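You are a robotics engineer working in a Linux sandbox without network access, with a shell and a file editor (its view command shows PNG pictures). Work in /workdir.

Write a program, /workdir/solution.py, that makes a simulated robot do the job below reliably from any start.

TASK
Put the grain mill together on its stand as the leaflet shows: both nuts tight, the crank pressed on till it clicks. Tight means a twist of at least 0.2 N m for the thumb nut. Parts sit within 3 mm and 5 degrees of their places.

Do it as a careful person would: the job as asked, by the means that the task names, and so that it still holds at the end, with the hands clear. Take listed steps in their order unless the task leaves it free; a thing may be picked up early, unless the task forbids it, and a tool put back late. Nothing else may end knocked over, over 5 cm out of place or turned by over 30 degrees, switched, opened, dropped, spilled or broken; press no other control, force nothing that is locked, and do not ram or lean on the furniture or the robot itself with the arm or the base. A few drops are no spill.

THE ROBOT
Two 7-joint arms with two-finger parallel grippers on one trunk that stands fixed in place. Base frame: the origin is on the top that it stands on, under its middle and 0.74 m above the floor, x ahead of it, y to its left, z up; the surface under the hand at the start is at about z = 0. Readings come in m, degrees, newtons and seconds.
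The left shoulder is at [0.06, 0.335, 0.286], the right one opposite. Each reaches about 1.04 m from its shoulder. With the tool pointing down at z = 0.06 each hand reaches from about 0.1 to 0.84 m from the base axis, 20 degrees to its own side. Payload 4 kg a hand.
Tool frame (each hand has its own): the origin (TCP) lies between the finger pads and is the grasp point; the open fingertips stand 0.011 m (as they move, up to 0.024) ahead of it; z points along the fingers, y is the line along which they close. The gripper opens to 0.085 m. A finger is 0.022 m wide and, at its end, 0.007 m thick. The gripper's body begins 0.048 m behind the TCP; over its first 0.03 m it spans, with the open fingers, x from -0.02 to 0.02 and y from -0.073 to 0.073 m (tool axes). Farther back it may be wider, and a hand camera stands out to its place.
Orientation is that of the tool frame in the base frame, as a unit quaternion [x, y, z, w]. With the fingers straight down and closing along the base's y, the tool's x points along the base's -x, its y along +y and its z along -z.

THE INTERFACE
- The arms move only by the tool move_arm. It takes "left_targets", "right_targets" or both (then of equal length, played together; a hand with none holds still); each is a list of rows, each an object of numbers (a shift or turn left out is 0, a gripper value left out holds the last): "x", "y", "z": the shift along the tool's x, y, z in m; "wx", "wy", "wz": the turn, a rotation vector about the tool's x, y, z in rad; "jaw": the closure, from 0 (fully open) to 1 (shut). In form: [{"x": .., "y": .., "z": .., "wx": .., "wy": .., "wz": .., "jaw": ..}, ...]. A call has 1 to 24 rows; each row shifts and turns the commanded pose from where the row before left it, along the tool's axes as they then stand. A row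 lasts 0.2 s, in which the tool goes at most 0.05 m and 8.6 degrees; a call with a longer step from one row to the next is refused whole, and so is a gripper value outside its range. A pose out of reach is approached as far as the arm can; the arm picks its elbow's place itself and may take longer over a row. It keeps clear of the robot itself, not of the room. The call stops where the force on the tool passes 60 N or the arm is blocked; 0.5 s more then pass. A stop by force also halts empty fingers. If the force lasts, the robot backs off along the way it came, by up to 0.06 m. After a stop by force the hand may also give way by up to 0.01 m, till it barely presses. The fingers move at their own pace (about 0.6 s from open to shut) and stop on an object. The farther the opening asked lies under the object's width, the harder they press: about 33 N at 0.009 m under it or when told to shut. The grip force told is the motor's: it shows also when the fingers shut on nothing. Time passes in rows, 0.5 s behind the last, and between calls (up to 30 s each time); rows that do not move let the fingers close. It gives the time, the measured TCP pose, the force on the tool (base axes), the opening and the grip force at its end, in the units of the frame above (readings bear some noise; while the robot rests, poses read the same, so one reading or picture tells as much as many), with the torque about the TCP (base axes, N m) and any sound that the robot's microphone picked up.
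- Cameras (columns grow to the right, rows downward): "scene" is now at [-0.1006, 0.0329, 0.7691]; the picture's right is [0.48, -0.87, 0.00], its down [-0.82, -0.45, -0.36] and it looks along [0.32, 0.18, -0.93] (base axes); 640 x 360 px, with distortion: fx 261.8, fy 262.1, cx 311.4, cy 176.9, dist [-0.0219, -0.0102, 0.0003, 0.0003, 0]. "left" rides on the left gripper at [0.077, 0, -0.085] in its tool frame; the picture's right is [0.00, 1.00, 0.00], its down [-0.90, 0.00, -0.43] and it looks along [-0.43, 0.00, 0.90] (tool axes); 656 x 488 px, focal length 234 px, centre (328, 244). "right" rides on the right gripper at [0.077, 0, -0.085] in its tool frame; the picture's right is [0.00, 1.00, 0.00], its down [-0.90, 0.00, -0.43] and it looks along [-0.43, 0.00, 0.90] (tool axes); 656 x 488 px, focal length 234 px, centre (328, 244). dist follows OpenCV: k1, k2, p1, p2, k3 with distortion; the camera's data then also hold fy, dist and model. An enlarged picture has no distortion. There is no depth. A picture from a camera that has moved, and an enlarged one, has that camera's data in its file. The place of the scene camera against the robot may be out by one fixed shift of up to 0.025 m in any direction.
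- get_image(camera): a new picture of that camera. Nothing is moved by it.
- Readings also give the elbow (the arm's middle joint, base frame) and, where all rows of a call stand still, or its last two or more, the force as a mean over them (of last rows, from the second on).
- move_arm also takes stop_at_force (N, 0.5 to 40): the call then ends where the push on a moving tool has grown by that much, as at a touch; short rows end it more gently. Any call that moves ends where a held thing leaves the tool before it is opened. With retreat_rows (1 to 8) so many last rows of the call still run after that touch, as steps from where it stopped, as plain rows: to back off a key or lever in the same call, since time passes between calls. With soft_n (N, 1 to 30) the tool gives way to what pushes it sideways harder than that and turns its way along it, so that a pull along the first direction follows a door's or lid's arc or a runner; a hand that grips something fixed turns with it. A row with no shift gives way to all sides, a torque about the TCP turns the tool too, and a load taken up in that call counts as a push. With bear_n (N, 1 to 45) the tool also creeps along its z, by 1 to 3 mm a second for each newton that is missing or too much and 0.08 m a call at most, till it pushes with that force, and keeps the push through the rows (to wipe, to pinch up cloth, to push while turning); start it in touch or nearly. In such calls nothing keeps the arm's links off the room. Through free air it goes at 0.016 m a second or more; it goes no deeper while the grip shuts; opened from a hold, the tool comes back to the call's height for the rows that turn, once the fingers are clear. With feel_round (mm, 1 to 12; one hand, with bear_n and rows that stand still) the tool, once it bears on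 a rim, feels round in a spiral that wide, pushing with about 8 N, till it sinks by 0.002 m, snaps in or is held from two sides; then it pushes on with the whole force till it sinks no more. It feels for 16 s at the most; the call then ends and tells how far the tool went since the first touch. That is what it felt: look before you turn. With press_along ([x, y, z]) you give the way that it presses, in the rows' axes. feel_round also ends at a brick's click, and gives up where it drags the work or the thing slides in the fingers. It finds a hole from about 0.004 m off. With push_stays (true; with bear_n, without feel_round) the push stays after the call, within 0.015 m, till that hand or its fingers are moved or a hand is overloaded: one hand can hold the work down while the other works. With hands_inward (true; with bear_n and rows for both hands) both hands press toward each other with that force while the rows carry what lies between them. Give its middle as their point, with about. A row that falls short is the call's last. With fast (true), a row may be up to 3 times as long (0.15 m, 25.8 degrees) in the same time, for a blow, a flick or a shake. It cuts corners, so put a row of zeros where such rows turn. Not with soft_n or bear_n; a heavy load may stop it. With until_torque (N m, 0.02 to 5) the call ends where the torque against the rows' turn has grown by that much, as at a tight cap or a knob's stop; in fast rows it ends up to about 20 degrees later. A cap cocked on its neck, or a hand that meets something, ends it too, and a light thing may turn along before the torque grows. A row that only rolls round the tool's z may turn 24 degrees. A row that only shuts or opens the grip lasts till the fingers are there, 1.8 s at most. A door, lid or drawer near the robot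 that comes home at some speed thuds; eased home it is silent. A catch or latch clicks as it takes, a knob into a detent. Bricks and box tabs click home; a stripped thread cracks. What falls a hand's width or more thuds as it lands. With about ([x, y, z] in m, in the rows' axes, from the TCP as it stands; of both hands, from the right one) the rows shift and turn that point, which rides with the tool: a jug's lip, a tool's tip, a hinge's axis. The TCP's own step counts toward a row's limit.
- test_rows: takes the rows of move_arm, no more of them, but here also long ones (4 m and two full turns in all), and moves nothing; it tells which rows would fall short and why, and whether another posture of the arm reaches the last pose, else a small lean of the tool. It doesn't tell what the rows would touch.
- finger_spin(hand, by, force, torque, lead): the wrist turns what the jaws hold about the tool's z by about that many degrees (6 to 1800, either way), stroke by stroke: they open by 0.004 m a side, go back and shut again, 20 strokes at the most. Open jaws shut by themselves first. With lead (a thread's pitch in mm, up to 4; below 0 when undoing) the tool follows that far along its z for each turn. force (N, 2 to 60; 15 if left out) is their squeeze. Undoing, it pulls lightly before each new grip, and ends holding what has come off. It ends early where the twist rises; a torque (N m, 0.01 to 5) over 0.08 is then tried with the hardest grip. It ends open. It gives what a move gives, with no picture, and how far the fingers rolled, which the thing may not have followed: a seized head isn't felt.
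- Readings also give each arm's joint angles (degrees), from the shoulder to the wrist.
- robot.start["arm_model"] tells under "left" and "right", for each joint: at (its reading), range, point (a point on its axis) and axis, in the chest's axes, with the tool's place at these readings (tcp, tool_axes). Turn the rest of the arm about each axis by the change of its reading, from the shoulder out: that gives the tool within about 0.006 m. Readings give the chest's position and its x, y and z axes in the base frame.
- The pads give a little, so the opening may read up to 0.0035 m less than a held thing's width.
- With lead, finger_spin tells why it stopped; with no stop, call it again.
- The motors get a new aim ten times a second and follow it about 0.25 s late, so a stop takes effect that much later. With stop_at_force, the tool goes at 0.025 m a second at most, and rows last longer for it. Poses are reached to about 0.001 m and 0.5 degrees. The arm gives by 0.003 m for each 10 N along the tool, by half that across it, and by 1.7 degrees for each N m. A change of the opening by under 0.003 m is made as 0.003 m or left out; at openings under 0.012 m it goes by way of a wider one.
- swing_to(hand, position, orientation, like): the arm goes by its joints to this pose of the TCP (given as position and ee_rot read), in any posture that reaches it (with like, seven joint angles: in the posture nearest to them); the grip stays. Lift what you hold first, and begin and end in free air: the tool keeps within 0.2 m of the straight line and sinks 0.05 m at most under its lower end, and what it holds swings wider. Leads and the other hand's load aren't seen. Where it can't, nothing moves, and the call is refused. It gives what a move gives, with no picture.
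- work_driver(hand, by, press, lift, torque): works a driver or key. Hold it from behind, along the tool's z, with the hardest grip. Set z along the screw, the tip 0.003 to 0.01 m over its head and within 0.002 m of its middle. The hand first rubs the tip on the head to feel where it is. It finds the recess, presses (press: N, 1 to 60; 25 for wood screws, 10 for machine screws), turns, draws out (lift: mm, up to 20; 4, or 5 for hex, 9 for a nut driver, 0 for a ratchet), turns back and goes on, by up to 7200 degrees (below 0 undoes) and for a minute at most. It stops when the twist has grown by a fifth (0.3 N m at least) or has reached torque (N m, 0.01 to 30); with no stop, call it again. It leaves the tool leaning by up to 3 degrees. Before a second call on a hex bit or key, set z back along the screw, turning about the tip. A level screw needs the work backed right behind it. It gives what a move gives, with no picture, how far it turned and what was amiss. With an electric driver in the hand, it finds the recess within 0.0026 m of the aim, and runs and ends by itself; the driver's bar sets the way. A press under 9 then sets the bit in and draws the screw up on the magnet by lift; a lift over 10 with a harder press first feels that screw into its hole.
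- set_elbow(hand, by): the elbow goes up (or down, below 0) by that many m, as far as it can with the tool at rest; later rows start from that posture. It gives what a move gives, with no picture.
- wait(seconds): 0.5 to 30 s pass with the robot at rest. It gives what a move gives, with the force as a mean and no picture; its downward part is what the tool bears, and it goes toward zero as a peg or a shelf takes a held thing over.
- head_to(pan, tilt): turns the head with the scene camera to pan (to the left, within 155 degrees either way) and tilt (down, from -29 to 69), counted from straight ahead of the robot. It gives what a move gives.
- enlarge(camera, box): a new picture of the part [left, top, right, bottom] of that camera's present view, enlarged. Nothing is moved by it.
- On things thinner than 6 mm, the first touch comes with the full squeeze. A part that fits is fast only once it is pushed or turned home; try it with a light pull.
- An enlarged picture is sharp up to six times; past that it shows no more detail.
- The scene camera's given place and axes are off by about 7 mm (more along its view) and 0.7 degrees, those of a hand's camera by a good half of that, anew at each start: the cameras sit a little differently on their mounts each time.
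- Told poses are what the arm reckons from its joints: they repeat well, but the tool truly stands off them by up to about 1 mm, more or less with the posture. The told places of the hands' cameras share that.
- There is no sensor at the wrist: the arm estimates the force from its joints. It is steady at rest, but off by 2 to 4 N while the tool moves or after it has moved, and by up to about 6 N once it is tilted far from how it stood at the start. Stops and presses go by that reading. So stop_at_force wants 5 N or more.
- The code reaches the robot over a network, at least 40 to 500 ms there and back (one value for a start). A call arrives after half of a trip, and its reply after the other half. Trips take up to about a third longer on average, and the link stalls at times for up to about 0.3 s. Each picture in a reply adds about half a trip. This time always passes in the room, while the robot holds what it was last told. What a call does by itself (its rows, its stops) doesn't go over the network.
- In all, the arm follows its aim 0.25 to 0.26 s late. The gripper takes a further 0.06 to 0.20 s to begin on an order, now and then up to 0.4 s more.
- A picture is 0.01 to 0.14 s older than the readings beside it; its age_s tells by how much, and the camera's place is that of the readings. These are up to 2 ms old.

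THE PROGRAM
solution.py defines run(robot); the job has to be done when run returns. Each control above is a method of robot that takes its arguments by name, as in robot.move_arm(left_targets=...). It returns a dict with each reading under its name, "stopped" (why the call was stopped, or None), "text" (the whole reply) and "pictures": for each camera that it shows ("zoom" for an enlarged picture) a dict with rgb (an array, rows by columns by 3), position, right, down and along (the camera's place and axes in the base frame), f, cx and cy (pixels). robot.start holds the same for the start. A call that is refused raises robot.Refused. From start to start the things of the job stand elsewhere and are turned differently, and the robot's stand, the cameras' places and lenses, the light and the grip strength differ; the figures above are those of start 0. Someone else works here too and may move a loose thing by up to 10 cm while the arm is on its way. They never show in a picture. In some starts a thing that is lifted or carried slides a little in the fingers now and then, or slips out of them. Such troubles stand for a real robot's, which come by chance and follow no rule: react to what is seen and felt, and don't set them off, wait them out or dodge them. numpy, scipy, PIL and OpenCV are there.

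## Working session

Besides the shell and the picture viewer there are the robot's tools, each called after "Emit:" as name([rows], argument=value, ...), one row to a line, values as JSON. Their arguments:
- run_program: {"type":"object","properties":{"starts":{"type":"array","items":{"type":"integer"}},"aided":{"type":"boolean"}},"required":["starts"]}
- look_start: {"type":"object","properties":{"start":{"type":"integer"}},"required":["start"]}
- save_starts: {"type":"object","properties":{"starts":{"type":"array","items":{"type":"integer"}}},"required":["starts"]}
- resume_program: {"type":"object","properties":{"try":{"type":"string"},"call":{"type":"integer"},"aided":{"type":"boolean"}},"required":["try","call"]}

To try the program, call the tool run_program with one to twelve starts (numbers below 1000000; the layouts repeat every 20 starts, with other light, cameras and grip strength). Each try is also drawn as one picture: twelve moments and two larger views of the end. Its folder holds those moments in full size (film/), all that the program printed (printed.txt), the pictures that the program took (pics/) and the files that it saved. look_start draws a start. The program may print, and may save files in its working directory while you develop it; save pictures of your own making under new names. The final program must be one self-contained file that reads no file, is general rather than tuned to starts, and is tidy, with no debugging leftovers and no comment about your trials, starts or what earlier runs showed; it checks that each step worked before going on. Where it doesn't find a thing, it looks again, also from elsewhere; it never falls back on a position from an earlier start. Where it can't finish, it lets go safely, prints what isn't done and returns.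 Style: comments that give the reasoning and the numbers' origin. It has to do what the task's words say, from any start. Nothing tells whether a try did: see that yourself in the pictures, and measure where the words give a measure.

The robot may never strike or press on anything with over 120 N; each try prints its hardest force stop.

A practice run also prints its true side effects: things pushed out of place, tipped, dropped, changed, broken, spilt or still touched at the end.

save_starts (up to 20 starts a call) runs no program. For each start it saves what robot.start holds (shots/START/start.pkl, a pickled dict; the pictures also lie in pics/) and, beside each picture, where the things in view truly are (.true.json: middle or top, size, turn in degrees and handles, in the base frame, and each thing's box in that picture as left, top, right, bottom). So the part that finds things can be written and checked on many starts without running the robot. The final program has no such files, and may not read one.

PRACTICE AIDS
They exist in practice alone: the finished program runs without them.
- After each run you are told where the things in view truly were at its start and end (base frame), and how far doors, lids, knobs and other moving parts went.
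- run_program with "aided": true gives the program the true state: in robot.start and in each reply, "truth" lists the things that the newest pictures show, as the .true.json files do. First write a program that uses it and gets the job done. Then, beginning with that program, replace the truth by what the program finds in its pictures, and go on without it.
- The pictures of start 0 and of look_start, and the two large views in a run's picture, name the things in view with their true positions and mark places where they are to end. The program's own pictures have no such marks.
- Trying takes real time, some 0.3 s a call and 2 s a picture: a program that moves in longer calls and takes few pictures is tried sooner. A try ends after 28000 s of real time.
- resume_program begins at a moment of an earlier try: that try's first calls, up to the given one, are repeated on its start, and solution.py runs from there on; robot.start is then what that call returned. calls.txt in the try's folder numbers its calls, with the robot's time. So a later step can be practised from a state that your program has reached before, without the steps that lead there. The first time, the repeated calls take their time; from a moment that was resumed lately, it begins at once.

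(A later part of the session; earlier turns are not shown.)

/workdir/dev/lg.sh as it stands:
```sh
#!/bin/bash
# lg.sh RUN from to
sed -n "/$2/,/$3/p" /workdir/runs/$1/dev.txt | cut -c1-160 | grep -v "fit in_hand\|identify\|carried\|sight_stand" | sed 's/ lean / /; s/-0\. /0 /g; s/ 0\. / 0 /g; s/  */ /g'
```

Emit:
run_program(starts=[19,4,7,0,1,3,16,17,18,39], aided=true)

```text
start 19: the program ran to its end; ended at 1962 s after 787 calls; force stops 0; side effects: none; picture: runs/020_start19/film.png
truly, at the start (base frame, m): flour bin middle [0.084, -0.219, 0.023], turned -73.0 degrees; bush middle [0.456, -0.2, 0.009], turned 42.0 degrees; spindle middle [0.385, -0.518, 0.081], turned -58.0 degrees; spacer middle [0.334, -0.639, 0.005], turned 152.0 degrees; cone burr middle [0.236, -0.647, 0.013], turned -39.0 degrees; burr housing middle [0.178, -0.376, 0.019], turned -148.0 degrees; ring burr middle [0.266, -0.507, 0.012], turned 101.0 degrees; hopper middle [0.482, 0.007, 0.023], turned 72.0 degrees; bridge middle [0.338, -0.098, 0.005], turned -29.0 degrees; bush middle [0.263, -0.229, 0.009], turned -104.0 degrees; setting ring middle [0.198, -0.545, 0.005], turned -43.0 degrees; thumb nut middle [0.362, -0.207, 0.007], turned -12.0 degrees; thumb nut middle [0.303, -0.566, 0.007], turned -82.0 degrees; crank middle [0.567, -0.575, 0.012], turned 145.0 degrees; docker handle middle [0.422, 0.095, 0.078], turned -90.0 degrees; spindle holder middle [0.385, -0.518, 0.015], turned -58.0 degrees
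truly, at the end (base frame, m): flour bin middle [0.37, -0.35, 0.033], turned -90.0 degrees; bush middle [0.381, -0.35, 0.169], turned 20.0 degrees; spindle middle [0.381, -0.35, 0.135], turned -30.0 degrees; cone burr middle [0.38, -0.351, 0.111], turned 131.0 degrees; burr housing middle [0.38, -0.35, 0.093], turned -178.0 degrees; ring burr middle [0.381, -0.35, 0.112], turned 91.0 degrees; hopper middle [0.382, -0.35, 0.135], turned 72.0 degrees; bridge middle [0.38, -0.35, 0.163], turned -91.0 degrees; setting ring middle [0.381, -0.35, 0.183], turned 25.0 degrees; thumb nut middle [0.38, -0.298, 0.175], turned 65.0 degrees; thumb nut middle [0.38, -0.402, 0.175], turned -173.0 degrees; crank middle [0.381, -0.387, 0.207], turned -90.0 degrees; spindle holder middle [0.385, -0.518, 0.015], turned -58.0 degrees; sieve frame middle [0.33, -0.785, 0.02], turned -90.0 degrees
Trying anew: the lower bush met something on its way down.
Trying anew: the cone burr isn't where it was seen.
The mill is together.

start 4: the program ran to its end; ended at 1769 s after 774 calls; force stops 0; side effects: none; picture: runs/020_start4/film.png
truly, at the start (base frame, m): flour bin middle [0.236, 0.209, 0.023], turned 7.0 degrees; bush middle [0.271, -0.301, 0.009], turned 134.0 degrees; spindle middle [0.408, -0.201, 0.081], turned -105.0 degrees; spacer middle [0.49, -0.203, 0.005], turned -7.0 degrees; cone burr middle [0.361, -0.096, 0.013], turned 124.0 degrees; burr housing middle [0.222, 0.05, 0.019], turned -94.0 degrees; ring burr middle [0.246, -0.119, 0.012], turned -65.0 degrees; hopper middle [0.356, 0.26, 0.023], turned -1.0 degrees; bridge middle [0.455, 0.21, 0.005], turned 89.0 degrees; bush middle [0.129, -0.227, 0.009], turned -59.0 degrees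; setting ring middle [0.171, -0.077, 0.005], turned -152.0 degrees; thumb nut middle [0.074, 0.221, 0.007], turned -98.0 degrees; thumb nut middle [0.355, 0.16, 0.007], turned 163.0 degrees; crank middle [0.476, -0.002, 0.012], turned 99.0 degrees; grain mill leaflet middle [0.634, 0.05, 0.133], turned -90.0 degrees; spindle holder middle [0.408, -0.201, 0.015], turned -105.0 degrees
truly, at the end (base frame, m): flour bin middle [0.37, 0.049, 0.033], turned -90.0 degrees; bush middle [0.38, 0.049, 0.169], turned 162.0 degrees; spindle middle [0.38, 0.049, 0.135], turned -79.0 degrees; spacer middle [0.38, 0.05, 0.094], turned 22.0 degrees; cone burr middle [0.379, 0.049, 0.111], turned 111.0 degrees; burr housing middle [0.379, 0.05, 0.093], turned 116.0 degrees; ring burr middle [0.38, 0.05, 0.112], turned 34.0 degrees; hopper middle [0.38, 0.05, 0.135], turned 144.0 degrees; bridge middle [0.381, 0.049, 0.163], turned 90.0 degrees; setting ring middle [0.38, 0.049, 0.183], turned -121.0 degrees; thumb nut middle [0.38, -0.002, 0.175], turned 155.0 degrees; thumb nut middle [0.38, 0.102, 0.175], turned 159.0 degrees; crank middle [0.38, 0.012, 0.207], turned -90.0 degrees; long bolt middle [0.265, 0.495, 0.083], turned -90.0 degrees; long bolt middle [0.31, 0.495, 0.083], turned -90.0 degrees; docker handle middle [0.422, 0.495, 0.078], turned -90.0 degrees
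Trying anew: the hopper has shifted in the fingers.
Trying anew: the right arm doesn't get there.
The mill is together.

start 7: the program ran to its end; ended at 1020 s after 404 calls; force stops 0; side effects: none; picture: runs/020_start7/film.png
truly, at the start (base frame, m): flour bin middle [0.213, 0.205, 0.023], turned 28.0 degrees; bush middle [0.18, 0.115, 0.009], turned -132.0 degrees; spindle middle [0.385, -0.001, 0.081], turned -96.0 degrees; spacer middle [0.225, 0.057, 0.005], turned -97.0 degrees; cone burr middle [0.308, 0.026, 0.013], turned 65.0 degrees; burr housing middle [0.389, 0.35, 0.019], turned -112.0 degrees; ring burr middle [0.445, -0.165, 0.012], turned -167.0 degrees; hopper middle [0.195, 0.355, 0.023], turned -125.0 degrees; bridge middle [0.453, 0.259, 0.005], turned 18.0 degrees; bush middle [0.466, -0.083, 0.009], turned -77.0 degrees; setting ring middle [0.365, -0.08, 0.005], turned -53.0 degrees; thumb nut middle [0.133, 0.45, 0.007], turned -18.0 degrees; thumb nut middle [0.116, 0.043, 0.007], turned 62.0 degrees; crank middle [0.241, -0.191, 0.012], turned -3.0 degrees; spindle holder middle [0.385, -0.001, 0.015], turned -96.0 degrees; sieve frame middle [0.33, -0.285, 0.02], turned -90.0 degrees
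truly, at the end (base frame, m): flour bin middle [0.37, 0.151, 0.033], turned -90.0 degrees; bush middle [0.38, 0.15, 0.075], turned -148.0 degrees; spindle middle [0.386, 0.148, 0.136], turned -81.0 degrees; spacer middle [0.382, 0.15, 0.094], turned -77.0 degrees; cone burr middle [0.383, 0.149, 0.112], turned 98.0 degrees; burr housing middle [0.381, 0.15, 0.093], turned -151.0 degrees; ring burr middle [0.381, 0.15, 0.112], turned -93.0 degrees; hopper middle [0.402, 0.14, 0.134], turned -132.0 degrees; bridge middle [0.453, 0.259, 0.005], turned 18.0 degrees; bush middle [0.466, -0.083, 0.009], turned -77.0 degrees; setting ring middle [0.365, -0.08, 0.005], turned -53.0 degrees; thumb nut middle [0.133, 0.45, 0.007], turned -18.0 degrees; thumb nut middle [0.116, 0.043, 0.007], turned 62.0 degrees; crank middle [0.241, -0.191, 0.012], turned -3.0 degrees; long bolt middle [0.265, 0.595, 0.083], turned -90.0 degrees; long bolt middle [0.31, 0.595, 0.083], turned -90.0 degrees
Trying anew: the ring burr isn't where it was seen.
Trying anew: the hopper slipped out.
Trying anew: no hand has room to take the hopper.
Trying anew: no hand has room to take the hopper.
Trying anew: no hand has room to take the hopper.
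Trying anew: no hand has room to take the hopper.
Giving up: no hand has room to take the hopper.
Not done: hopper, bridge, left thumb nut, right thumb nut, upper bush, setting ring, crank.

start 0: the program ran to its end; ended at 1532 s after 669 calls; force stops 0; side effects: none; picture: runs/020_start0/film.png
truly, at the start (base frame, m): flour bin middle [0.141, 0.197, 0.023], turned -94.0 degrees; bush middle [0.184, -0.13, 0.009], turned -147.0 degrees; spindle middle [0.428, -0.196, 0.081], turned -81.0 degrees; spacer middle [0.243, 0.024, 0.005], turned 146.0 degrees; cone burr middle [0.466, 0.107, 0.013], turned 19.0 degrees; burr housing middle [0.306, 0.397, 0.019], turned 127.0 degrees; ring burr middle [0.168, -0.016, 0.012], turned 163.0 degrees; hopper middle [0.433, 0.307, 0.023], turned -106.0 degrees; bridge middle [0.296, 0.163, 0.005], turned -6.0 degrees; bush middle [0.107, -0.155, 0.009], turned -170.0 degrees; setting ring middle [0.315, -0.223, 0.005], turned 7.0 degrees; thumb nut middle [0.477, 0.028, 0.007], turned -168.0 degrees; thumb nut middle [0.244, -0.126, 0.007], turned 91.0 degrees; crank middle [0.429, -0.084, 0.012], turned -120.0 degrees; spindle holder middle [0.428, -0.196, 0.015], turned -81.0 degrees; grain mill leaflet middle [0.613, 0.031, 0.133], turned -89.0 degrees
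truly, at the end (base frame, m): flour bin middle [0.37, 0.05, 0.033], turned -90.0 degrees; bush middle [0.38, 0.05, 0.075], turned -115.0 degrees; spindle middle [0.381, 0.05, 0.135], turned -50.0 degrees; spacer middle [0.381, 0.05, 0.094], turned 145.0 degrees; cone burr middle [0.381, 0.05, 0.111], turned -52.0 degrees; burr housing middle [0.381, 0.05, 0.093], turned 67.0 degrees; ring burr middle [0.381, 0.05, 0.112], turned -136.0 degrees; hopper middle [0.381, 0.049, 0.135], turned -134.0 degrees; bridge middle [0.38, 0.05, 0.163], turned -90.0 degrees; setting ring middle [0.381, 0.05, 0.183], turned 37.0 degrees; thumb nut middle [0.38, 0.102, 0.175], turned -84.0 degrees; thumb nut middle [0.38, -0.002, 0.175], turned 4.0 degrees; crank middle [0.381, 0.013, 0.207], turned -90.0 degrees; long bolt middle [0.265, 0.495, 0.083], turned -90.0 degrees; long bolt middle [0.31, 0.495, 0.083], turned -90.0 degrees; docker handle middle [0.422, 0.495, 0.078], turned -90.0 degrees
The mill is together.

start 1: the program ran to its end; ended at 1639 s after 700 calls; force stops 0; side effects: none; picture: runs/020_start1/film.png
truly, at the start (base frame, m): flour bin middle [0.222, 0.188, 0.023], turned 174.0 degrees; bush middle [0.312, -0.138, 0.009], turned -89.0 degrees; spindle middle [0.438, -0.241, 0.081], turned -104.0 degrees; spacer middle [0.21, -0.022, 0.005], turned -13.0 degrees; cone burr middle [0.187, 0.091, 0.013], turned 179.0 degrees; burr housing middle [0.189, 0.319, 0.019], turned 107.0 degrees; ring burr middle [0.221, -0.199, 0.012], turned -78.0 degrees; hopper middle [0.399, 0.2, 0.023], turned 76.0 degrees; bridge middle [0.392, 0.35, 0.005], turned -125.0 degrees; bush middle [0.392, -0.154, 0.009], turned 18.0 degrees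; setting ring middle [0.116, 0.066, 0.005], turned 96.0 degrees; thumb nut middle [0.385, -0.077, 0.007], turned 128.0 degrees; thumb nut middle [0.444, -0.086, 0.007], turned 160.0 degrees; crank middle [0.227, -0.099, 0.012], turned 135.0 degrees; spindle holder middle [0.438, -0.241, 0.015], turned -104.0 degrees; grain mill leaflet middle [0.631, 0.043, 0.133], turned -89.0 degrees
truly, at the end (base frame, m): flour bin middle [0.37, 0.05, 0.033], turned -90.0 degrees; bush middle [0.38, 0.05, 0.075], turned -67.0 degrees; spindle middle [0.381, 0.05, 0.135], turned -70.0 degrees; spacer middle [0.381, 0.05, 0.094], turned 36.0 degrees; cone burr middle [0.381, 0.05, 0.111], turned -158.0 degrees; burr housing middle [0.38, 0.05, 0.093], turned -24.0 degrees; ring burr middle [0.381, 0.05, 0.112], turned 32.0 degrees; hopper middle [0.382, 0.05, 0.135], turned 54.0 degrees; bridge middle [0.38, 0.05, 0.163], turned -90.0 degrees; bush middle [0.381, 0.05, 0.169], turned 36.0 degrees; setting ring middle [0.381, 0.05, 0.183], turned 66.0 degrees; thumb nut middle [0.38, -0.002, 0.175], turned 14.0 degrees; thumb nut middle [0.38, 0.102, 0.175], turned -123.0 degrees; crank middle [0.381, 0.013, 0.207], turned -90.0 degrees; long bolt middle [0.265, 0.495, 0.083], turned -90.0 degrees; long bolt middle [0.31, 0.495, 0.083], turned -90.0 degrees
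Trying anew: the flour bin isn't where it was seen.
Trying anew: the hand was stopped on its way to the burr housing.
The mill is together.

start 3: the program ran to its end; ended at 1751 s after 730 calls; force stops 0; side effects: none; picture: runs/020_start3/film.png
truly, at the start (base frame, m): flour bin middle [0.165, 0.212, 0.023], turned -99.0 degrees; bush middle [0.332, 0.16, 0.009], turned -37.0 degrees; spindle middle [0.426, -0.158, 0.081], turned -94.0 degrees; spacer middle [0.22, 0.035, 0.005], turned 121.0 degrees; cone burr middle [0.138, -0.053, 0.013], turned 36.0 degrees; burr housing middle [0.196, 0.307, 0.019], turned 111.0 degrees; ring burr middle [0.397, -0.283, 0.012], turned 179.0 degrees; hopper middle [0.351, 0.366, 0.023], turned 74.0 degrees; bridge middle [0.48, 0.215, 0.005], turned -90.0 degrees; bush middle [0.328, -0.304, 0.009], turned -177.0 degrees; setting ring middle [0.134, 0.045, 0.005], turned 27.0 degrees; thumb nut middle [0.356, 0.208, 0.007], turned 8.0 degrees; thumb nut middle [0.288, 0.222, 0.007], turned 49.0 degrees; crank middle [0.235, -0.139, 0.012], turned 12.0 degrees; spindle holder middle [0.426, -0.158, 0.015], turned -94.0 degrees; grain mill leaflet middle [0.614, 0.093, 0.133], turned -89.0 degrees
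truly, at the end (base frame, m): flour bin middle [0.37, 0.05, 0.033], turned -90.0 degrees; bush middle [0.38, 0.051, 0.075], turned -50.0 degrees; spindle middle [0.381, 0.05, 0.135], turned -54.0 degrees; spacer middle [0.381, 0.05, 0.094], turned 80.0 degrees; cone burr middle [0.381, 0.05, 0.111], turned -144.0 degrees; burr housing middle [0.38, 0.05, 0.093], turned 10.0 degrees; ring burr middle [0.381, 0.05, 0.112], turned -82.0 degrees; hopper middle [0.382, 0.05, 0.135], turned 73.0 degrees; bridge middle [0.38, 0.05, 0.163], turned -90.0 degrees; bush middle [0.381, 0.05, 0.169], turned -140.0 degrees; setting ring middle [0.381, 0.049, 0.183], turned -4.0 degrees; thumb nut middle [0.38, -0.002, 0.175], turned -110.0 degrees; thumb nut middle [0.38, 0.102, 0.175], turned 125.0 degrees; crank middle [0.381, 0.012, 0.207], turned -89.0 degrees; long bolt middle [0.265, 0.495, 0.083], turned -90.0 degrees; long bolt middle [0.31, 0.495, 0.083], turned -90.0 degrees
Trying anew: the hand was stopped on its way to the burr housing.
Trying anew: the burr housing isn't where it was seen.
The mill is together.

start 16: the program ran to its end; ended at 1878 s after 737 calls; force stops 0; side effects: none; picture: runs/020_start16/film.png
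truly, at the start (base frame, m): flour bin middle [0.437, 0.228, 0.023], turned -32.0 degrees; bush middle [0.474, -0.292, 0.009], turned 113.0 degrees; spindle middle [0.394, -0.284, 0.081], turned -129.0 degrees; spacer middle [0.192, -0.074, 0.005], turned -168.0 degrees; cone burr middle [0.458, -0.186, 0.013], turned -2.0 degrees; burr housing middle [0.146, 0.018, 0.019], turned 151.0 degrees; ring burr middle [0.332, -0.183, 0.012], turned -20.0 degrees; hopper middle [0.159, 0.178, 0.023], turned -144.0 degrees; bridge middle [0.495, 0.076, 0.005], turned 102.0 degrees; bush middle [0.107, -0.098, 0.009], turned 100.0 degrees; setting ring middle [0.398, 0.093, 0.005], turned -43.0 degrees; thumb nut middle [0.235, 0.036, 0.007], turned 135.0 degrees; thumb nut middle [0.499, -0.084, 0.007], turned 42.0 degrees; crank middle [0.209, -0.392, 0.012], turned -109.0 degrees; docker handle middle [0.422, 0.395, 0.078], turned -90.0 degrees; grain mill leaflet middle [0.634, -0.05, 0.133], turned -90.0 degrees
truly, at the end (base frame, m): flour bin middle [0.37, -0.051, 0.033], turned -90.0 degrees; bush middle [0.38, -0.05, 0.075], turned 147.0 degrees; spindle middle [0.381, -0.05, 0.135], turned -100.0 degrees; cone burr middle [0.381, -0.05, 0.111], turned -12.0 degrees; burr housing middle [0.38, -0.05, 0.093], turned -26.0 degrees; ring burr middle [0.381, -0.05, 0.112], turned -10.0 degrees; hopper middle [0.381, -0.05, 0.135], turned -173.0 degrees; bridge middle [0.381, -0.05, 0.163], turned 90.0 degrees; bush middle [0.381, -0.05, 0.169], turned 110.0 degrees; setting ring middle [0.381, -0.05, 0.183], turned -52.0 degrees; thumb nut middle [0.38, -0.102, 0.175], turned -1.0 degrees; thumb nut middle [0.38, 0.002, 0.175], turned 81.0 degrees; crank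 middle [0.381, -0.086, 0.207], turned -90.0 degrees; sieve frame middle [0.265, -0.605, 0.02], turned -90.0 degrees; long bolt middle [0.265, 0.395, 0.083], turned -90.0 degrees; long bolt middle [0.31, 0.395, 0.083], turned -90.0 degrees
Trying anew: the burr housing slipped out.
The mill is together.

start 17: the program ran to its end; ended at 1736 s after 699 calls; force stops 0; side effects: none; picture: runs/020_start17/film.png
truly, at the start (base frame, m): flour bin middle [0.375, 0.197, 0.023], turned -120.0 degrees; bush middle [0.37, -0.266, 0.009], turned 102.0 degrees; spindle middle [0.428, -0.162, 0.081], turned -54.0 degrees; spacer middle [0.255, -0.049, 0.005], turned 179.0 degrees; cone burr middle [0.216, 0.084, 0.013], turned 171.0 degrees; burr housing middle [0.274, 0.306, 0.019], turned 95.0 degrees; ring burr middle [0.466, -0.071, 0.012], turned -72.0 degrees; hopper middle [0.396, 0.312, 0.023], turned -91.0 degrees; bridge middle [0.2, 0.183, 0.005], turned 137.0 degrees; bush middle [0.482, 0.03, 0.009], turned -1.0 degrees; setting ring middle [0.338, -0.201, 0.005], turned 179.0 degrees; thumb nut middle [0.389, -0.069, 0.007], turned -147.0 degrees; thumb nut middle [0.236, -0.212, 0.007], turned -80.0 degrees; crank middle [0.201, -0.133, 0.012], turned 169.0 degrees; spindle holder middle [0.428, -0.162, 0.015], turned -54.0 degrees; grain mill leaflet middle [0.638, 0.137, 0.133], turned -91.0 degrees
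truly, at the end (base frame, m): flour bin middle [0.37, 0.051, 0.033], turned -90.0 degrees; bush middle [0.381, 0.05, 0.169], turned 125.0 degrees; spindle middle [0.381, 0.05, 0.135], turned -22.0 degrees; spacer middle [0.38, 0.051, 0.094], turned 158.0 degrees; cone burr middle [0.38, 0.05, 0.111], turned -169.0 degrees; burr housing middle [0.38, 0.05, 0.093], turned 45.0 degrees; ring burr middle [0.38, 0.05, 0.112], turned -93.0 degrees; hopper middle [0.381, 0.049, 0.135], turned -151.0 degrees; bridge middle [0.38, 0.05, 0.163], turned 90.0 degrees; bush middle [0.38, 0.05, 0.075], turned 5.0 degrees; setting ring middle [0.381, 0.05, 0.183], turned -157.0 degrees; thumb nut middle [0.38, 0.102, 0.175], turned -90.0 degrees; thumb nut middle [0.38, -0.002, 0.175], turned -171.0 degrees; crank middle [0.381, 0.013, 0.207], turned -90.0 degrees; long bolt middle [0.265, 0.495, 0.083], turned -90.0 degrees; long bolt middle [0.31, 0.495, 0.083], turned -90.0 degrees
Trying anew: the lower bush isn't where it was seen.
The mill is together.

start 18: the program ran to its end; ended at 1842 s after 693 calls; force stops 0; side effects: none; picture: runs/020_start18/film.png
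truly, at the start (base frame, m): flour bin middle [0.223, 0.039, 0.023], turned 79.0 degrees; bush middle [0.478, 0.045, 0.009], turned 25.0 degrees; spindle middle [0.392, -0.12, 0.081], turned -90.0 degrees; spacer middle [0.198, 0.337, 0.005], turned 9.0 degrees; cone burr middle [0.471, -0.08, 0.013], turned -178.0 degrees; burr housing middle [0.239, 0.497, 0.019], turned 118.0 degrees; ring burr middle [0.151, -0.153, 0.012], turned -150.0 degrees; hopper middle [0.439, 0.416, 0.023], turned -37.0 degrees; bridge middle [0.451, 0.273, 0.005], turned -31.0 degrees; bush middle [0.494, 0.117, 0.009], turned 145.0 degrees; setting ring middle [0.397, -0.016, 0.005], turned -21.0 degrees; thumb nut middle [0.285, 0.418, 0.007], turned -128.0 degrees; thumb nut middle [0.266, 0.273, 0.007], turned 73.0 degrees; crank middle [0.256, -0.094, 0.012], turned -81.0 degrees; spindle holder middle [0.392, -0.12, 0.015], turned -90.0 degrees; docker handle middle [0.422, 0.595, 0.078], turned -90.0 degrees
truly, at the end (base frame, m): flour bin middle [0.37, 0.151, 0.033], turned -90.0 degrees; bush middle [0.38, 0.15, 0.075], turned 25.0 degrees; spindle middle [0.381, 0.15, 0.135], turned -49.0 degrees; spacer middle [0.381, 0.15, 0.094], turned -50.0 degrees; cone burr middle [0.381, 0.151, 0.111], turned -102.0 degrees; burr housing middle [0.38, 0.15, 0.093], turned 28.0 degrees; ring burr middle [0.381, 0.151, 0.112], turned -170.0 degrees; hopper middle [0.382, 0.151, 0.135], turned -77.0 degrees; bridge middle [0.381, 0.15, 0.163], turned -90.0 degrees; bush middle [0.381, 0.15, 0.169], turned 144.0 degrees; setting ring middle [0.381, 0.151, 0.183], turned -3.0 degrees; thumb nut middle [0.38, 0.098, 0.175], turned 119.0 degrees; thumb nut middle [0.38, 0.202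, 0.175], turned 165.0 degrees; crank middle [0.381, 0.114, 0.207], turned -90.0 degrees; long bolt middle [0.265, 0.595, 0.083], turned -90.0 degrees; long bolt middle [0.31, 0.595, 0.083], turned -90.0 degrees
Trying anew: the hopper isn't where it was seen.
The mill is together.

start 39: the program ran to its end; ended at 1721 s after 753 calls; force stops 0; side effects: none; picture: runs/020_start39/film.png
truly, at the start (base frame, m): flour bin middle [0.084, -0.219, 0.023], turned -73.0 degrees; bush middle [0.456, -0.2, 0.009], turned 42.0 degrees; spindle middle [0.385, -0.518, 0.081], turned -58.0 degrees; spacer middle [0.334, -0.639, 0.005], turned 152.0 degrees; cone burr middle [0.236, -0.647, 0.013], turned -39.0 degrees; burr housing middle [0.178, -0.376, 0.019], turned -148.0 degrees; ring burr middle [0.266, -0.507, 0.012], turned 101.0 degrees; hopper middle [0.482, 0.007, 0.023], turned 72.0 degrees; bridge middle [0.338, -0.098, 0.005], turned -29.0 degrees; bush middle [0.263, -0.229, 0.009], turned -104.0 degrees; setting ring middle [0.198, -0.545, 0.005], turned -43.0 degrees; thumb nut middle [0.362, -0.207, 0.007], turned -12.0 degrees; thumb nut middle [0.303, -0.566, 0.007], turned -82.0 degrees; crank middle [0.567, -0.575, 0.012], turned 145.0 degrees; docker handle middle [0.422, 0.095, 0.078], turned -90.0 degrees; grain mill leaflet middle [0.6, -0.289, 0.133], turned -88.0 degrees
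truly, at the end (base frame, m): flour bin middle [0.37, -0.35, 0.033], turned -90.0 degrees; bush middle [0.381, -0.35, 0.075], turned 6.0 degrees; spindle middle [0.381, -0.35, 0.135], turned -30.0 degrees; cone burr middle [0.381, -0.35, 0.111], turned -74.0 degrees; burr housing middle [0.381, -0.35, 0.093], turned -178.0 degrees; ring burr middle [0.381, -0.35, 0.112], turned 91.0 degrees; hopper middle [0.381, -0.35, 0.135], turned 70.0 degrees; bridge middle [0.381, -0.349, 0.163], turned -90.0 degrees; bush middle [0.381, -0.35, 0.169], turned -77.0 degrees; setting ring middle [0.381, -0.35, 0.183], turned 26.0 degrees; thumb nut middle [0.38, -0.298, 0.175], turned 43.0 degrees; thumb nut middle [0.38, -0.402, 0.175], turned -169.0 degrees; crank middle [0.381, -0.387, 0.207], turned -90.0 degrees; spindle holder middle [0.385, -0.518, 0.015], turned -58.0 degrees; sieve frame middle [0.33, -0.785, 0.02], turned -90.0 degrees
Trying anew: the cone burr slipped out.
The mill is together.
```

```bash
cd /workdir; grep -E "SHORT|no reach|REFUSED" runs/020*/dev.txt | cut -c9-330 | sed 's/dev.txt//; s/  */ /g'; echo; dev/lg.sh 020_start7 "== hopper" "no route"; echo; dev/lg.sh 020_start19 "== lower" "put back"; echo; dev/lg.sh 020_start4 "== hopper" "== bridge" | grep -v judge
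```

```text
_start0/:[141 384] SHORT left [ 0.4 0.3 -10.3] [ 0.2 -0.4 0.5] put_on/move clock: 384.2
_start0/:[152 399] SHORT left [-0.5 -0.3 -6.3] [-0.1 -0.1 0.4] take/move clock: 399.4
_start0/:[550 1318] SHORT left [ 0. 0.3 -7.2] [-0.2 -0. -0.3] tamp/move clock: 1317.8
_start0/:[664 1519] SHORT left [ -0.6 0.2 -15.3] [0.2 0.7 0.1] click_on/tamp/move clock: 1519.4
_start1/:[175 496] SHORT left [ 0. 0.4 -7.3] [-0.1 -0.1 -0.4] tamp/move clock: 495.6
_start1/:[280 646] SHORT right [ -0.1 0. 213. ] [-0.1 -0.1 0.2] take/move clock: 645.5
_start1/:[582 1411] SHORT left [ 0.1 0.7 -6.3] [-0.3 0. -0.1] take/move clock: 1410.8
_start1/:[695 1626] SHORT left [ -0.7 1.1 -13.6] [-0.2 0.7 -0.1] click_on/tamp/move clock: 1626.0
_start16/:[140 392] SHORT right [ 1. 0.4 -10.5] [0. 0. 0.1] put_on/move clock: 391.6
_start16/:[150 406] SHORT right [ 0.3 -0.3 -6.9] [ 0. -0.3 0.1] tamp/move clock: 405.8
_start16/:[591 1558] SHORT left [-0.4 0.7 -7.5] [-0.1 -0.1 0.1] tamp/move clock: 1558.4
_start16/:[732 1865] SHORT right [ -1.7 -0.8 -14.8] [-0.5 0.6 -0.4] click_on/tamp/move clock: 1864.6
_start17/:[170 520] SHORT right [ 0.6 0.6 -11.9] [0.1 0.2 0. ] put_on/move clock: 519.5
_start17/:[180 534] SHORT right [-0.6 -0.2 -6.8] [0.1 0.1 0.4] tamp/move clock: 533.7
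_start17/:[580 1494] SHORT left [-0. -0.4 -6.3] [ 0.3 0.1 -0.4] tamp/move clock: 1494.3
_start17/:[694 1722] SHORT left [ -0. 1. -14.6] [0.1 0.6 0.4] click_on/tamp/move clock: 1722.5
_start18/:[108 367] SHORT right [ 6.6 -0.3 0.7] [ 0.2 -0.5 -0.5] push_home/move clock: 366.6
_start18/:[140 426] SHORT left [ -0.1 0.1 -10. ] [-0. 0. 0.1] put_on/move clock: 425.6
_start18/:[151 445] SHORT left [ -0.5 -0.3 -13.7] [0.2 0.1 0.1] tamp/move clock: 445.1
_start18/:[574 1560] SHORT left [-1. 0.2 -6.7] [ 0.2 0.2 -0.1] tamp/move clock: 1559.5
_start18/:[688 1828] SHORT right [ -0.2 -0.2 -19.4] [-0.5 0.6 -0.1] click_on/tamp/move clock: 1827.9
_start19/:[209 576] SHORT right [ 0.2 0.4 -8.3] [-0.1 -0.1 -0. ] put_on/move clock: 575.7
_start19/:[220 594] SHORT right [ -0.8 -0.1 -12. ] [ 0.1 0.1 -0.2] tamp/move clock: 594.4
_start19/:[782 1954] SHORT right [ -1.7 -0.6 -13.3] [0. 0.8 0.2] click_on/tamp/move clock: 1953.8
_start3/:[140 380] SHORT right [ 0.2 -0.9 -12.3] [0. 0.5 0.1] put_on/move clock: 379.5
_start3/:[151 395] SHORT right [ 0.5 0.7 -15.9] [ 0. 0. -0.1] tamp/move clock: 395.4
_start3/:[236 539] no reach right [368.1 50.6 123.3] right hand would fall short: row 6, 7 (row 6: joint 4 at its end (1 is at the shoulder); short by 0.029 m and 22.0 degrees; another posture of the arm reaches the last pose)
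_start3/:[237 539] no reach right [368.1 50.6 123.3] right hand would fall short: row 5, 6, 7, 8, 9 (row 5: joint 4 at its end (1 is at the shoulder); short by 0.007 m and 7.0 degrees; another posture of the arm reaches the last pose)
_start3/:[238 539] no reach right [368.1 50.6 123.3] right hand would fall short: row 6, 7, 8, 9 (row 6: joint 6, 7 at its end (1 is at the shoulder); short by 0.003 m and 1.0 degrees; another posture of the arm reaches the last pose)
_start3/:[239 542] REFUSED swing_to it found no way there; nothing moved
_start3/:[263 587] SHORT right [ -1. 0.4 199.2] [ 0.2 -0.1 -0.1] take/move clock: 586.7
_start3/:[291 720] REFUSED swing_to it found no way there; nothing moved
_start3/:[292 723] REFUSED swing_to it found no way there; nothing moved
_start3/:[293 725] REFUSED swing_to it found no way there; nothing moved
_start3/:[596 1505] SHORT left [-0.1 0.3 -6.1] [-0.1 0.1 -0.3] take/move clock: 1504.8
_start3/:[645 1574] no reach right [ 242.6 -155.9 39.8] right hand would fall short: row 1, 2, 3, 4, 5, 6, 7, 8 (row 1: joint 4 at its end (1 is at the shoulder); short by 0.005 m and 1.0 degrees; another posture of the arm reaches the last pose)
_start3/:[646 1574] no reach right [ 242.6 -155.9 39.8] right hand would fall short: row 2, 3, 4, 5, 6, 7 (row 2: joint 4 at its end (1 is at the shoulder); short by 0.006 m and 16.0 degrees; another posture of the arm reaches the last pose)
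_start3/:[647 1574] no reach right [ 242.6 -155.9 39.8] right hand would fall short: row 1, 2, 3, 4, 5, 6, 7 (row 1: joint 4 at its end (1 is at the shoulder); short by 0.004 m and 1.0 degrees; another posture of the arm reaches the last pose)
_start3/:[648 1574] no reach right [ 252.6 -156. 39.8] right hand would fall short: row 2, 3, 4, 5, 6, 7 (row 2: joint 4 at its end (1 is at the shoulder); short by 0.003 m and 8.0 degrees; another posture of the arm reaches the last pose)
_start3/:[649 1574] no reach right [ 252.6 -156. 39.8] right hand would fall short: row 2, 3, 4, 5, 6, 7, 8 (row 2: joint 4 at its end (1 is at the shoulder); short by 0.003 m and 7.0 degrees; another posture of the arm reaches the last pose)
_start3/:[650 1574] no reach right [ 252.6 -156. 39.8] right hand would fall short: row 2, 3, 4, 5, 6, 7 (row 2: joint 4 at its end (1 is at the shoulder); short by 0.003 m and 8.0 degrees; another posture of the arm reaches the last pose)
_start3/:[651 1574] no reach right [ 262.3 -153.5 39.8] right hand would fall short: row 2, 3, 4, 5, 6, 7 (row 2: joint 4 at its end (1 is at the shoulder); short by 0.003 m and 7.0 degrees; another posture of the arm reaches the last pose)
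_start3/:[652 1574] no reach right [ 262.3 -153.5 39.8] right hand would fall short: row 2, 3, 4, 5, 6, 7 (row 2: joint 4 at its end (1 is at the shoulder); short by 0.003 m and 7.0 degrees; another posture of the arm reaches the last pose)
_start3/:[653 1574] no reach right [ 262.3 -153.5 39.8] right hand would fall short: row 2, 3, 4, 5, 6 (row 2: joint 4 at its end (1 is at the shoulder); short by 0.003 m and 7.0 degrees; another posture of the arm reaches the last pose)
_start3/:[721 1737] SHORT left [ -0.8 1.7 -16.6] [ 0.2 0.9 -0.2] click_on/tamp/move clock: 1737.4
_start39/:[164 436] SHORT right [ 0.5 -1. -8.4] [ 0.1 -0.1 -0.1] put_on/move clock: 435.9
_start39/:[609 1432] SHORT right [-1.2 -0.1 -6.5] [ 0.3 -0.1 0. ] tamp/move clock: 1431.6
_start39/:[748 1714] SHORT right [ -2.1 -0.5 -14.7] [0.1 0.4 0.1] click_on/tamp/move clock: 1713.5
_start4/:[138 386] no reach left [ 129.1 -226.5 33.7] left hand would fall short: row 1 (row 1: the arm would meet the other arm; short by 0.246 m and 0.0 degrees; another posture of the arm reaches the last pose)
_start4/:[168 423] SHORT left [ 0.4 1.2 -10. ] [-0.1 -0.1 -0. ] put_on/move clock: 422.6
_start4/:[179 438] SHORT left [-0.4 0.2 -6. ] [-0.2 -0.1 -0.1] take/move clock: 438.5
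_start4/:[297 608] no reach right [365.5 49.9 110.7] right hand would fall short: row 5, 6, 7, 8 (row 5: joint 4, 7 at its end (1 is at the shoulder); short by 0.006 m and 4.0 degrees; another posture of the arm reaches the last pose)
_start4/:[502 1056] no reach right [ 73.3 221.6 29. ] right hand would fall short: row 1 (row 1: the arm would meet the other arm; short by 0.195 m and 0.0 degrees; another posture of the arm reaches the last pose)
_start4/:[504 1070] no reach right [ 73.3 221.6 29. ] right hand would fall short: row 1 (row 1: the arm would meet the other arm; short by 0.213 m and 0.0 degrees; another posture of the arm reaches the last pose)
_start4/:[506 1085] no reach right [ 73.3 221.6 29. ] right hand would fall short: row 1 (row 1: the arm would meet the other arm; short by 0.213 m and 0.0 degrees; another posture of the arm reaches the last pose)
_start4/:[630 1479] SHORT left [-0.4 0.1 -8. ] [-0.1 -0.1 0.2] tamp/move clock: 1479.3
_start4/:[769 1756] SHORT left [ -1.6 0.7 -17.3] [ 0.4 1.1 -0.3] click_on/tamp/move clock: 1756.3
_start7/:[109 386] SHORT right [ 6.1 -0.5 0.2] [ 0.3 -0.5 -0. ] push_home/move clock: 386.4
_start7/:[140 438] SHORT right [ 1. 0.4 -14. ] [-0.1 0.1 0. ] put_on/move clock: 437.5
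_start7/:[150 454] SHORT right [-0.2 -0.2 -8.6] [ 0.1 0.1 -0.2] tamp/move clock: 453.5

[337 811] == hopper MB 331
[337 811] route right tilt 30 pick 0.9 place 2.2 
[343 826] judge [ 1.1 -2.6 0 ] [0. 0 0.] 0.76 v056 err [ 0.6 -0.8 -0.4] 0.0/0
[346 831] judge [0.7 0.4 0 ] [0. 0 0.] 0.65 v057 err [ 1.3 -0.4 -0.4] 0.0/0
[353 840] fit note_grasp [ 0.1 -0.5 0 ] [0 0 0.] 0.08 v058 err [-0.4 6.7 -0.4] 0.5/1
[354 843] taken, opening 2.3
[359 853] gauge True base 0.08 err [-0.1 6.9 -0.4] 0.4/9
[364 861] stop: row 8 (right hand): TOUCH by as muc | F [0.4 2.5 1.7] z 190.2 {}
[364 861] lowered to [ 1. 1.1 10.3]
[365 864] pressed (12,) {} [ 4.4 -0.7 7.5] F [ 1.5 1.6 10.8]
[366 879] stop: row 8 (right hand): the held thing left the tool; the comma | F [-2.1 1. 2.5] z 161.9 {'ince the first touch': [0.021, -0.0079, -0.0258]}
[367 880] MISHAP in put_on/thread/press/check_grip the hopper slipped out
[367 880] search hopper [405.3 137.7 116. ]
[379 920] examined hopper [380. 150.3 112. ] 189 0.14 (array([393. , 144.1, 109.2]), ' err [-9. 4.1 9.6] 30.0/39') views to 78
[394 957] examined hopper [409. 141. 74.] 189 0.16 (array([406.6, 138. , 76.2]), ' err [ 4.6 -2. -20.8] 45.3/39') views to 83
[403 975] examined hopper [552.3 84.1 0 ] 189 0.32 (array([550.8, 79.7, 1.8]), ' err [148.8 -60.3 -94.3] 73.4/39') views to 86
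[403 975] found hopper [550.8 79.7 3.9] err [148.8 -60.3 -94.3] 69.0/39
[403 975] no route

[134 425] == lower bush MB 324
[134 425] route right tilt 25 pick 1.9 place 4.2 
[140 446] judge [-0.3 -1.1 0 ] [0. 0 0.] 0.74 v013 err [-0.6 -0.5 -0.4] 0.0/0
[143 451] judge [1. 0.7 0 ] [0. 0 0.] 0.66 v014 err [ 0.4 0.2 -0.4] 0.0/0
[150 459] fit note_grasp [-0.3 0 0 ] [0 0 -0.] 0.52 v015 err [0 0.5 -0.4] 0.4/0
[151 461] taken, opening 24.2
[154 469] stop: row 19 (right hand): TOUCH by as mu | F [ 0.3 1.1 -1.2] z 130.0 {}
[154 469] MISHAP in put_on/thread/line_up the lower bush met something on its way down
[154 469] put back

[342 678] == hopper MB 324
[342 678] route right tilt 15 pick 0.7 place 2.1 
[357 697] fit note_grasp [-0.2 0.3 0 ] [0 0 0.] 0.29 v061 err [-1.4 -0.5 -1.4] 0.3/2
[358 699] taken, opening 2.4
[363 707] gauge False base 0.62 err [-1.3 5.2 1.9] 1.2/9
[363 707] MISHAP in put_on/thread/line_up the hopper has shifted in the fingers
[363 707] put back
[367 713] gauge False base 0.62 err [-3.4 -3. 4. ] 0.6/10
[369 719] pressed (6,) {} [ 282.7 -114.3 68.1] F [ 1.2 -0.6 4. ]
[371 722] search hopper [ 272. -156. 22.6]
[388 748] examined hopper [ 274.1 -157.8 0 ] 189 0.51 (array([ 273.9, -157.7, -0.7]), ' err [ 0.9 0.3 -1. ] 0.1/0') views to 77
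[388 748] found hopper [ 273.9 -157.7 0 ] err [ 0.9 0.3 -0.4] 0.0/0
[388 748] route left tilt -0 pick 0.6 place 2.0 
[403 787] fit note_grasp [-0.4 0.4 0 ] [ 0 0 -0.] 0.52 v067 err [ 1. 1.6 -0.4] 0.0/0
[404 788] taken, opening 3.8
[409 796] gauge True base 0.66 err [-0.7 1.5 0.1] 0.2/1
[414 802] lowered to [0. 0.6 0.1]
[418 806] fit inspect [-0.4 0.3 0.2] [ 0.2 -0.1 0 ] 0.69 v071 err [-0.4 1. -0.2] 0.2/0
[418 806] == bridge MB 332
```

```bash
cd /workdir; for r in runs/020*; do echo -n "${r#*start}: "; grep -h "spun" $r/dev.txt | cut -c17- | sed 's/np.float64//g; s/ thumb nut//; s/[][()]//g; s/ight//; s/eft//; s/\.0,/,/' | tr '\n' ';'; echo; done; dev/lg.sh 020_start1 "== burr h" "taken"; dev/lg.sh 020_start3 "== burr h" "taken"
```

```text
0:  l 0.0 -146, 176.0; r 0.35 4, 175.0; l 0.34 -46, 175.0; r 0.35 4, 175.0; l 0.35 -84, 175.0;
1:  l 0.0 -176, 176.0; r 0.35 14, 175.0; l 0.35 -82, 175.0; r 0.35 14, 175.0; l 0.35 -123, 175.0;
16:  l 0.0 64, 176.0; r 0.35 -1, 175.0; l 0.31 115, 175.0; r 0.35 -1, 175.0; l 0.35 81, 175.0;
17:  l 0.0 -145, 176.0; r 0.35 -172, 175.0; l 0.35 -28, 175.0; r 0.35 -171, 175.0; l 0.35 -90, 175.0;
18:  l 0.0 77, 176.0; r 0.35 119, 175.0; l 0.28 175, 175.0; r 0.35 119, 175.0; l 0.35 165, 175.0;
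19:  l 0.0 -16, 176.0; r 0.35 -174, 175.0; l 0.29 101, 175.0; r 0.35 -173, 175.0; l 0.35 65, 175.0;
3:  l 0.0 34, 176.0; r 0.35 -110, 175.0; l 0.3 155, 175.0; r 0.35 -110, 175.0; l 0.35 124, 175.0;
39:  l 0.0 -34, 176.0; r 0.35 -169, 175.0; l 0.34 74, 175.0; r 0.35 -169, 175.0; l 0.35 43, 175.0;
4:  l 0.0 154, 176.0; r 0.35 154, 175.0; l 0.35 162, 175.0; r 0.35 155, 175.0; l 0.35 159, 175.0;
7: 
[273 634] == burr housing MB 338
[273 634] route right tilt 40 pick 3.8 place 2.5 
[279 644] judge [0.4 0.3 0 ] [0. 0 0.] 0.71 v042 err [-0.3 -0.5 0 ] 0.0/0
[280 646] SHORT right [ -0.1 0 213. ] [-0.1 -0.1 0.2] take/move clock: 645.5
left_position: [0.2606, 0.5898, 0.3599]
left_ee_rot: [0.002, 1.0, -0.002, 0.0]
left_wrist_force: [0.4, -2.0, 2.6]
left_torque: [0.35, 0.14, -0.18]
left_width: 0.0153
left_grasp_force: 0.1
[280 646] MISHAP in take the hand was stopped on its way to the burr housing
[280 646] route left tilt 45 pick 2.5 place 4.3 
[286 660] judge [-0.2 0.5 0 ] [0. 0 0.] 0.74 v043 err [-0.5 0 0 ] 0.0/0
[289 664] judge [ 0.1 -0.3 0 ] [0. 0 0.] 0.69 v044 err [-0.4 -0.3 0 ] 0.0/0
[296 672] fit note_grasp [-0.3 0.4 0 ] [0 0 0.] 0.67 v045 err [-0.2 -0.4 0 ] 0.2/0
[297 674] taken, opening 59.8
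[256 577] == burr housing MB 324
[256 577] route right tilt 45 pick 3.3 place 2.5 
[262 586] judge [-3.1 -1.1 0 ] [0. 0 0.] 0.69 v040 err [-2.3 1. 0 ] 0.0/0
[263 587] SHORT right [ -1. 0.4 199.2] [ 0.2 -0.1 -0.1] take/move clock: 586.7
left_position: [0.2592, 0.5898, 0.3599]
left_ee_rot: [0.0, 1.0, 0.002, 0.0]
left_wrist_force: [0.4, 0.8, 0.8]
left_torque: [0.09, 0.1, -0.05]
left_width: 0.0248
left_grasp_force: 0.0
left
[263 587] MISHAP in take the hand was stopped on its way to the burr housing
[263 587] route right tilt 35 pick 3.6 place 2.5 
[269 593] judge [ 0.5 -0.1 0 ] [0. 0 0.] 0.63 v041 err [-1.8 0.9 0 ] 0.0/0
[272 597] judge [-6.4 -5.8 0 ] [0. 0 0.] 0.00 v042 err [45.8 30.1 0 ] 0.0/0
[272 597] MISHAP in take/spot the burr housing isn't where it was seen
[272 597] search burr housing [194.2 307.9 19. ]
[290 701] examined burr housing [141.6 273.5 0 ] 189 0.39 (array([142.7, 274. , -0.1]), ' err [0.7 2. 0.8] 1.7/0') views to 59
[290 701] found burr housing [142.7 274. 0 ] err [0.7 2. 0 ] 0.0/0
[290 701] route right tilt 45 pick 4.9 place 2.5 
[291 720] REFUSED swing_to it found no way there; nothing moved
[292 723] REFUSED swing_to it found no way there; nothing moved
[293 725] REFUSED swing_to it found no way there; nothing moved
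[293 725] no swing right [142. 258.4 296.3]
[293 725] no swing right [142. 258.4 296.3]
[293 725] no swing right [142. 258.4 296.3]
[298 731] judge [-1.7 -1.2 0 ] [0. 0 0.] 0.65 v043 err [-1.1 0.8 0 ] 0.0/0
[301 735] judge [ 0.4 -0.2 0 ] [0. 0 0.] 0.53 v044 err [-0.6 0.5 0 ] 0.0/0
[308 743] fit note_grasp [ 0.1 -0.3 0 ] [0 0 -0.] 0.61 v045 err [-0.9 0.2 0 ] 0.1/0
[309 745] taken, opening 58.7
```

```bash
cd /workdir; for r in runs/01[789]* runs/020*; do sed -n "/== hopper/,/== bridge/p" $r/dev.txt | grep -E "route|note_grasp|taken|gauge|lowered|pressed" | sed -E 's/^\[[^]]*\]//; s/pick.*//; s/fit note_grasp \[[^]]*\] \[[^]]*\]//; s/v[0-9]+//; s/ +/ /g; s/opening//; s/ lean//; s/ err//; s/base//; s/ route//; s/ F .*//' | tr -d '\n' | sed "s|^|${r#runs/0}|" | cut -c1-230; echo; done | grep -v "^$" | sed 's/_start/_/; s/-0\. /0 /g; s/ 0\. / 0 /g'
```

```text
17_0 left tilt -0  left tilt -0  left tilt -0  left tilt -0  left tilt -0  left tilt -0  left tilt -0  0.27 [-0.2 0 0 ] 0.5/0 taken,  3.9 gauge slid 0.20 agreement 0.50 [-0.3 0.4 0.5] 0.3/0 lowered to [-0.6 0.5 0.3] presse
17_1 left tilt -0  0.30 [-0.5 0.7 0 ] 0.1/1 taken,  4.1 gauge slid 0.08 agreement 0.56 [-0.5 0.2 -0.8] 0.2/1 lowered to [-0.2 -0.1 0.1] pressed () {'force': 12} [ 0.9 0.4 -0.6]
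17_3 left tilt -0  0.49 [0.7 0.3 0 ] 0.4/0 taken,  3.5 gauge slid 0.49 agreement 0.56 [-0.7 -0.2 0.7] 0.2/1 lowered to [0.7 0.2 0.3] pressed () {'force': 12} [ 2.5 0.3 -0.4]
17_5 right tilt 15  0.40 [ 0.1 -0.6 0 ] 0.3/0 taken,  3.0 gauge slid 1.04 agreement 0.64 [-0.7 -0.9 -1.1] 2.3/3 lowered to [ 0.2 0.5 -0.7] pressed () {'force': 12} [ 3.3 -0.3 -1.7]
18_10 right tilt -0  0.60 [ 0.4 -1.1 -0.4] 0.2/0 taken,  4.5 gauge slid 0.26 agreement 0.62 [-0.1 -1. 0 ] 0.1/1 lowered to [-0.3 0.3 -0.1] pressed (12,) {} [-0.8 1.8 -0.6] gauge slid 1.51 agreement 0.65 [-0.1 -0.5 0 ] 2.4
18_2 left tilt 15  0.47 [-1.2 1. -1.4] 0.1/1 taken,  3.9 gauge slid 0.39 agreement 0.69 [-0.6 0.7 -0.7] 0.1/1 lowered to [ 0.4 -0.1 -0.2] pressed (12,) {} [ 2.6 -0.7 -1.1] gauge slid 0.80 agreement 0.37 [ 1.3 1.4 -2.2] 0.3/4
18_5 right tilt 15  0.33 [ 0.1 -2.7 -1.4] 0.4/2 taken,  2.7 gauge slid 0.28 agreement 0.37 [-0.4 -1.7 -1. ] 0.2/2 lowered to [-0.1 1. -0.1] pressed (12,) {} [-0.7 2.5 -1.4] gauge slid 0.81 agreement 0.26 [-1.5 -1.5 -7.4] 1.3/
18_8 left tilt -0  0.64 [ 0.6 1.1 -0.4] 0.1/0 taken,  4.3 gauge slid 0.36 agreement 0.70 [0.7 0.4 0.4] 0.3/1 lowered to [ 0.4 -0.3 0 ] pressed (12,) {} [-0.1 -1.2 -0.3] gauge slid 0.92 agreement 0.69 [-0.2 0.8 -0.2] 1.7/2
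19_11 left tilt -0  0.42 [-1.1 1.5 -0.4] 0.3/0 taken,  4.1 gauge True  0.68 [-1. 1. -0.2] 0.3/1 lowered to [ 1.2 0.2 -0.3]
19_12 right tilt -0  0.64 [ 0.3 -1.2 -0.4] 0.2/0 taken,  4.6 gauge True  0.71 [-0.6 -0.7 -0.1] 0.1/1 lowered to [-0.1 -0.7 -0.1]
19_13 left tilt -0  0.65 [-0.8 0.3 -0.4] 0.1/0 taken,  3.6 gauge True  0.74 [-0.5 1. 0.1] 0.0/1 lowered to [ 0 0.1 -0.3]
19_14 left tilt -0  0.55 [-1.8 -0.3 -0.4] 0.1/0 taken,  4.5 gauge True  0.67 [-1.2 1.4 0.1] 0.1/1 lowered to [0.7 0.2 0.1]
19_15 left tilt -0  0.46 [-0.5 0.4 -0.4] 0.6/0 taken,  4.4 gauge True  0.62 [-0.2 0.1 -0.9] 1.2/1 lowered to [-0.2 0.6 -0.2]
19_4 right tilt 15  0.37 [-2.1 -1.1 -1.4] 0.4/2 taken,  3.5 gauge True  0.37 [-5.5 1.8 1.6] 8.2/12 gauge True  0.37 [-3. -1.1 -0.7] 2.6/5 pressed (6,) {} [ 297.3 -119.8 66.6] left tilt -0  0.62 [ 0 0.8 -0.4] 0.2/0 taken,  3.
19_6 right tilt 15  0.31 [-1.1 -1.1 -1.4] 0.3/2 taken,  3.3 gauge True  0.57 [ 0.2 -0.6 -0.5] 1.3/3 lowered to [ 0.2 -0.6 -0.2]
19_9 left tilt -0  0.57 [-0.6 0.1 -0.4] 0.3/0 taken,  4.4 gauge True  0.72 [-0.1 0.8 0.2] 0.2/0 lowered to [-0.7 0 0.2]
20_0 left tilt -0  0.45 [-1. 0.7 -0.4] 0.4/0 taken,  3.9 gauge True  0.67 [0. 1.3 0.3] 0.2/1 lowered to [-0.1 0.1 -0.1]
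20_1 left tilt -0  0.59 [-1. -0.1 -0.4] 0.2/0 taken,  4.1 gauge True  0.68 [-0.8 -0.2 0.4] 0.1/1 lowered to [ 0.2 -0.1 0.1]
20_16 right tilt -0  0.57 [-0.5 -0.5 -0.4] 0.2/0 taken,  3.1 gauge True  0.69 [-0.7 0.8 -0.7] 0.1/0 lowered to [ 0.1 -0.9 0 ]
20_17 left tilt -0  0.71 [-1.4 0.7 -0.4] 0.3/0 taken,  4.3 gauge True  0.73 [-0.7 1.5 0 ] 0.3/1 lowered to [ 0.4 -0.2 -0.1]
20_18 left tilt -0  left tilt -0  0.53 [-1. -0.5 -0.4] 0.4/0 taken,  4.5 gauge True  0.65 [-1.1 0.3 -0.5] 0.3/1 lowered to [0.3 0.2 0.1]
20_19 right tilt -0  0.47 [-2.3 -0.4 -0.4] 0.5/0 taken,  4.3 gauge True  0.68 [-1.6 -0.2 0.1] 0.2/1 lowered to [ 0.4 -0.4 -0.3]
20_3 left tilt -0  0.53 [ 0.1 -0.2 -0.4] 0.1/0 taken,  3.5 gauge True  0.70 [-0.7 0.2 0.2] 0.2/1 lowered to [ 0.9 -0.2 -0.2]
20_39 right tilt -0  0.45 [-1.2 0.3 -0.4] 0.0/0 taken,  4.3 gauge True  0.68 [-1.8 0.4 -1.2] 1.2/1 lowered to [-0.2 0 -0.4]
20_4 right tilt 15  0.29 [-1.4 -0.5 -1.4] 0.3/2 taken,  2.4 gauge False  0.62 [-1.3 5.2 1.9] 1.2/9 gauge False  0.62 [-3.4 -3. 4. ] 0.6/10 pressed (6,) {} [ 282.7 -114.3 68.1] left tilt -0  0.52 [ 1. 1.6 -0.4] 0.0/0 taken,  3
20_7 right tilt 30  0.08 [-0.4 6.7 -0.4] 0.5/1 taken,  2.3 gauge True  0.08 [-0.1 6.9 -0.4] 0.4/9 lowered to [ 1. 1.1 10.3] pressed (12,) {} [ 4.4 -0.7 7.5] no no no no no
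```

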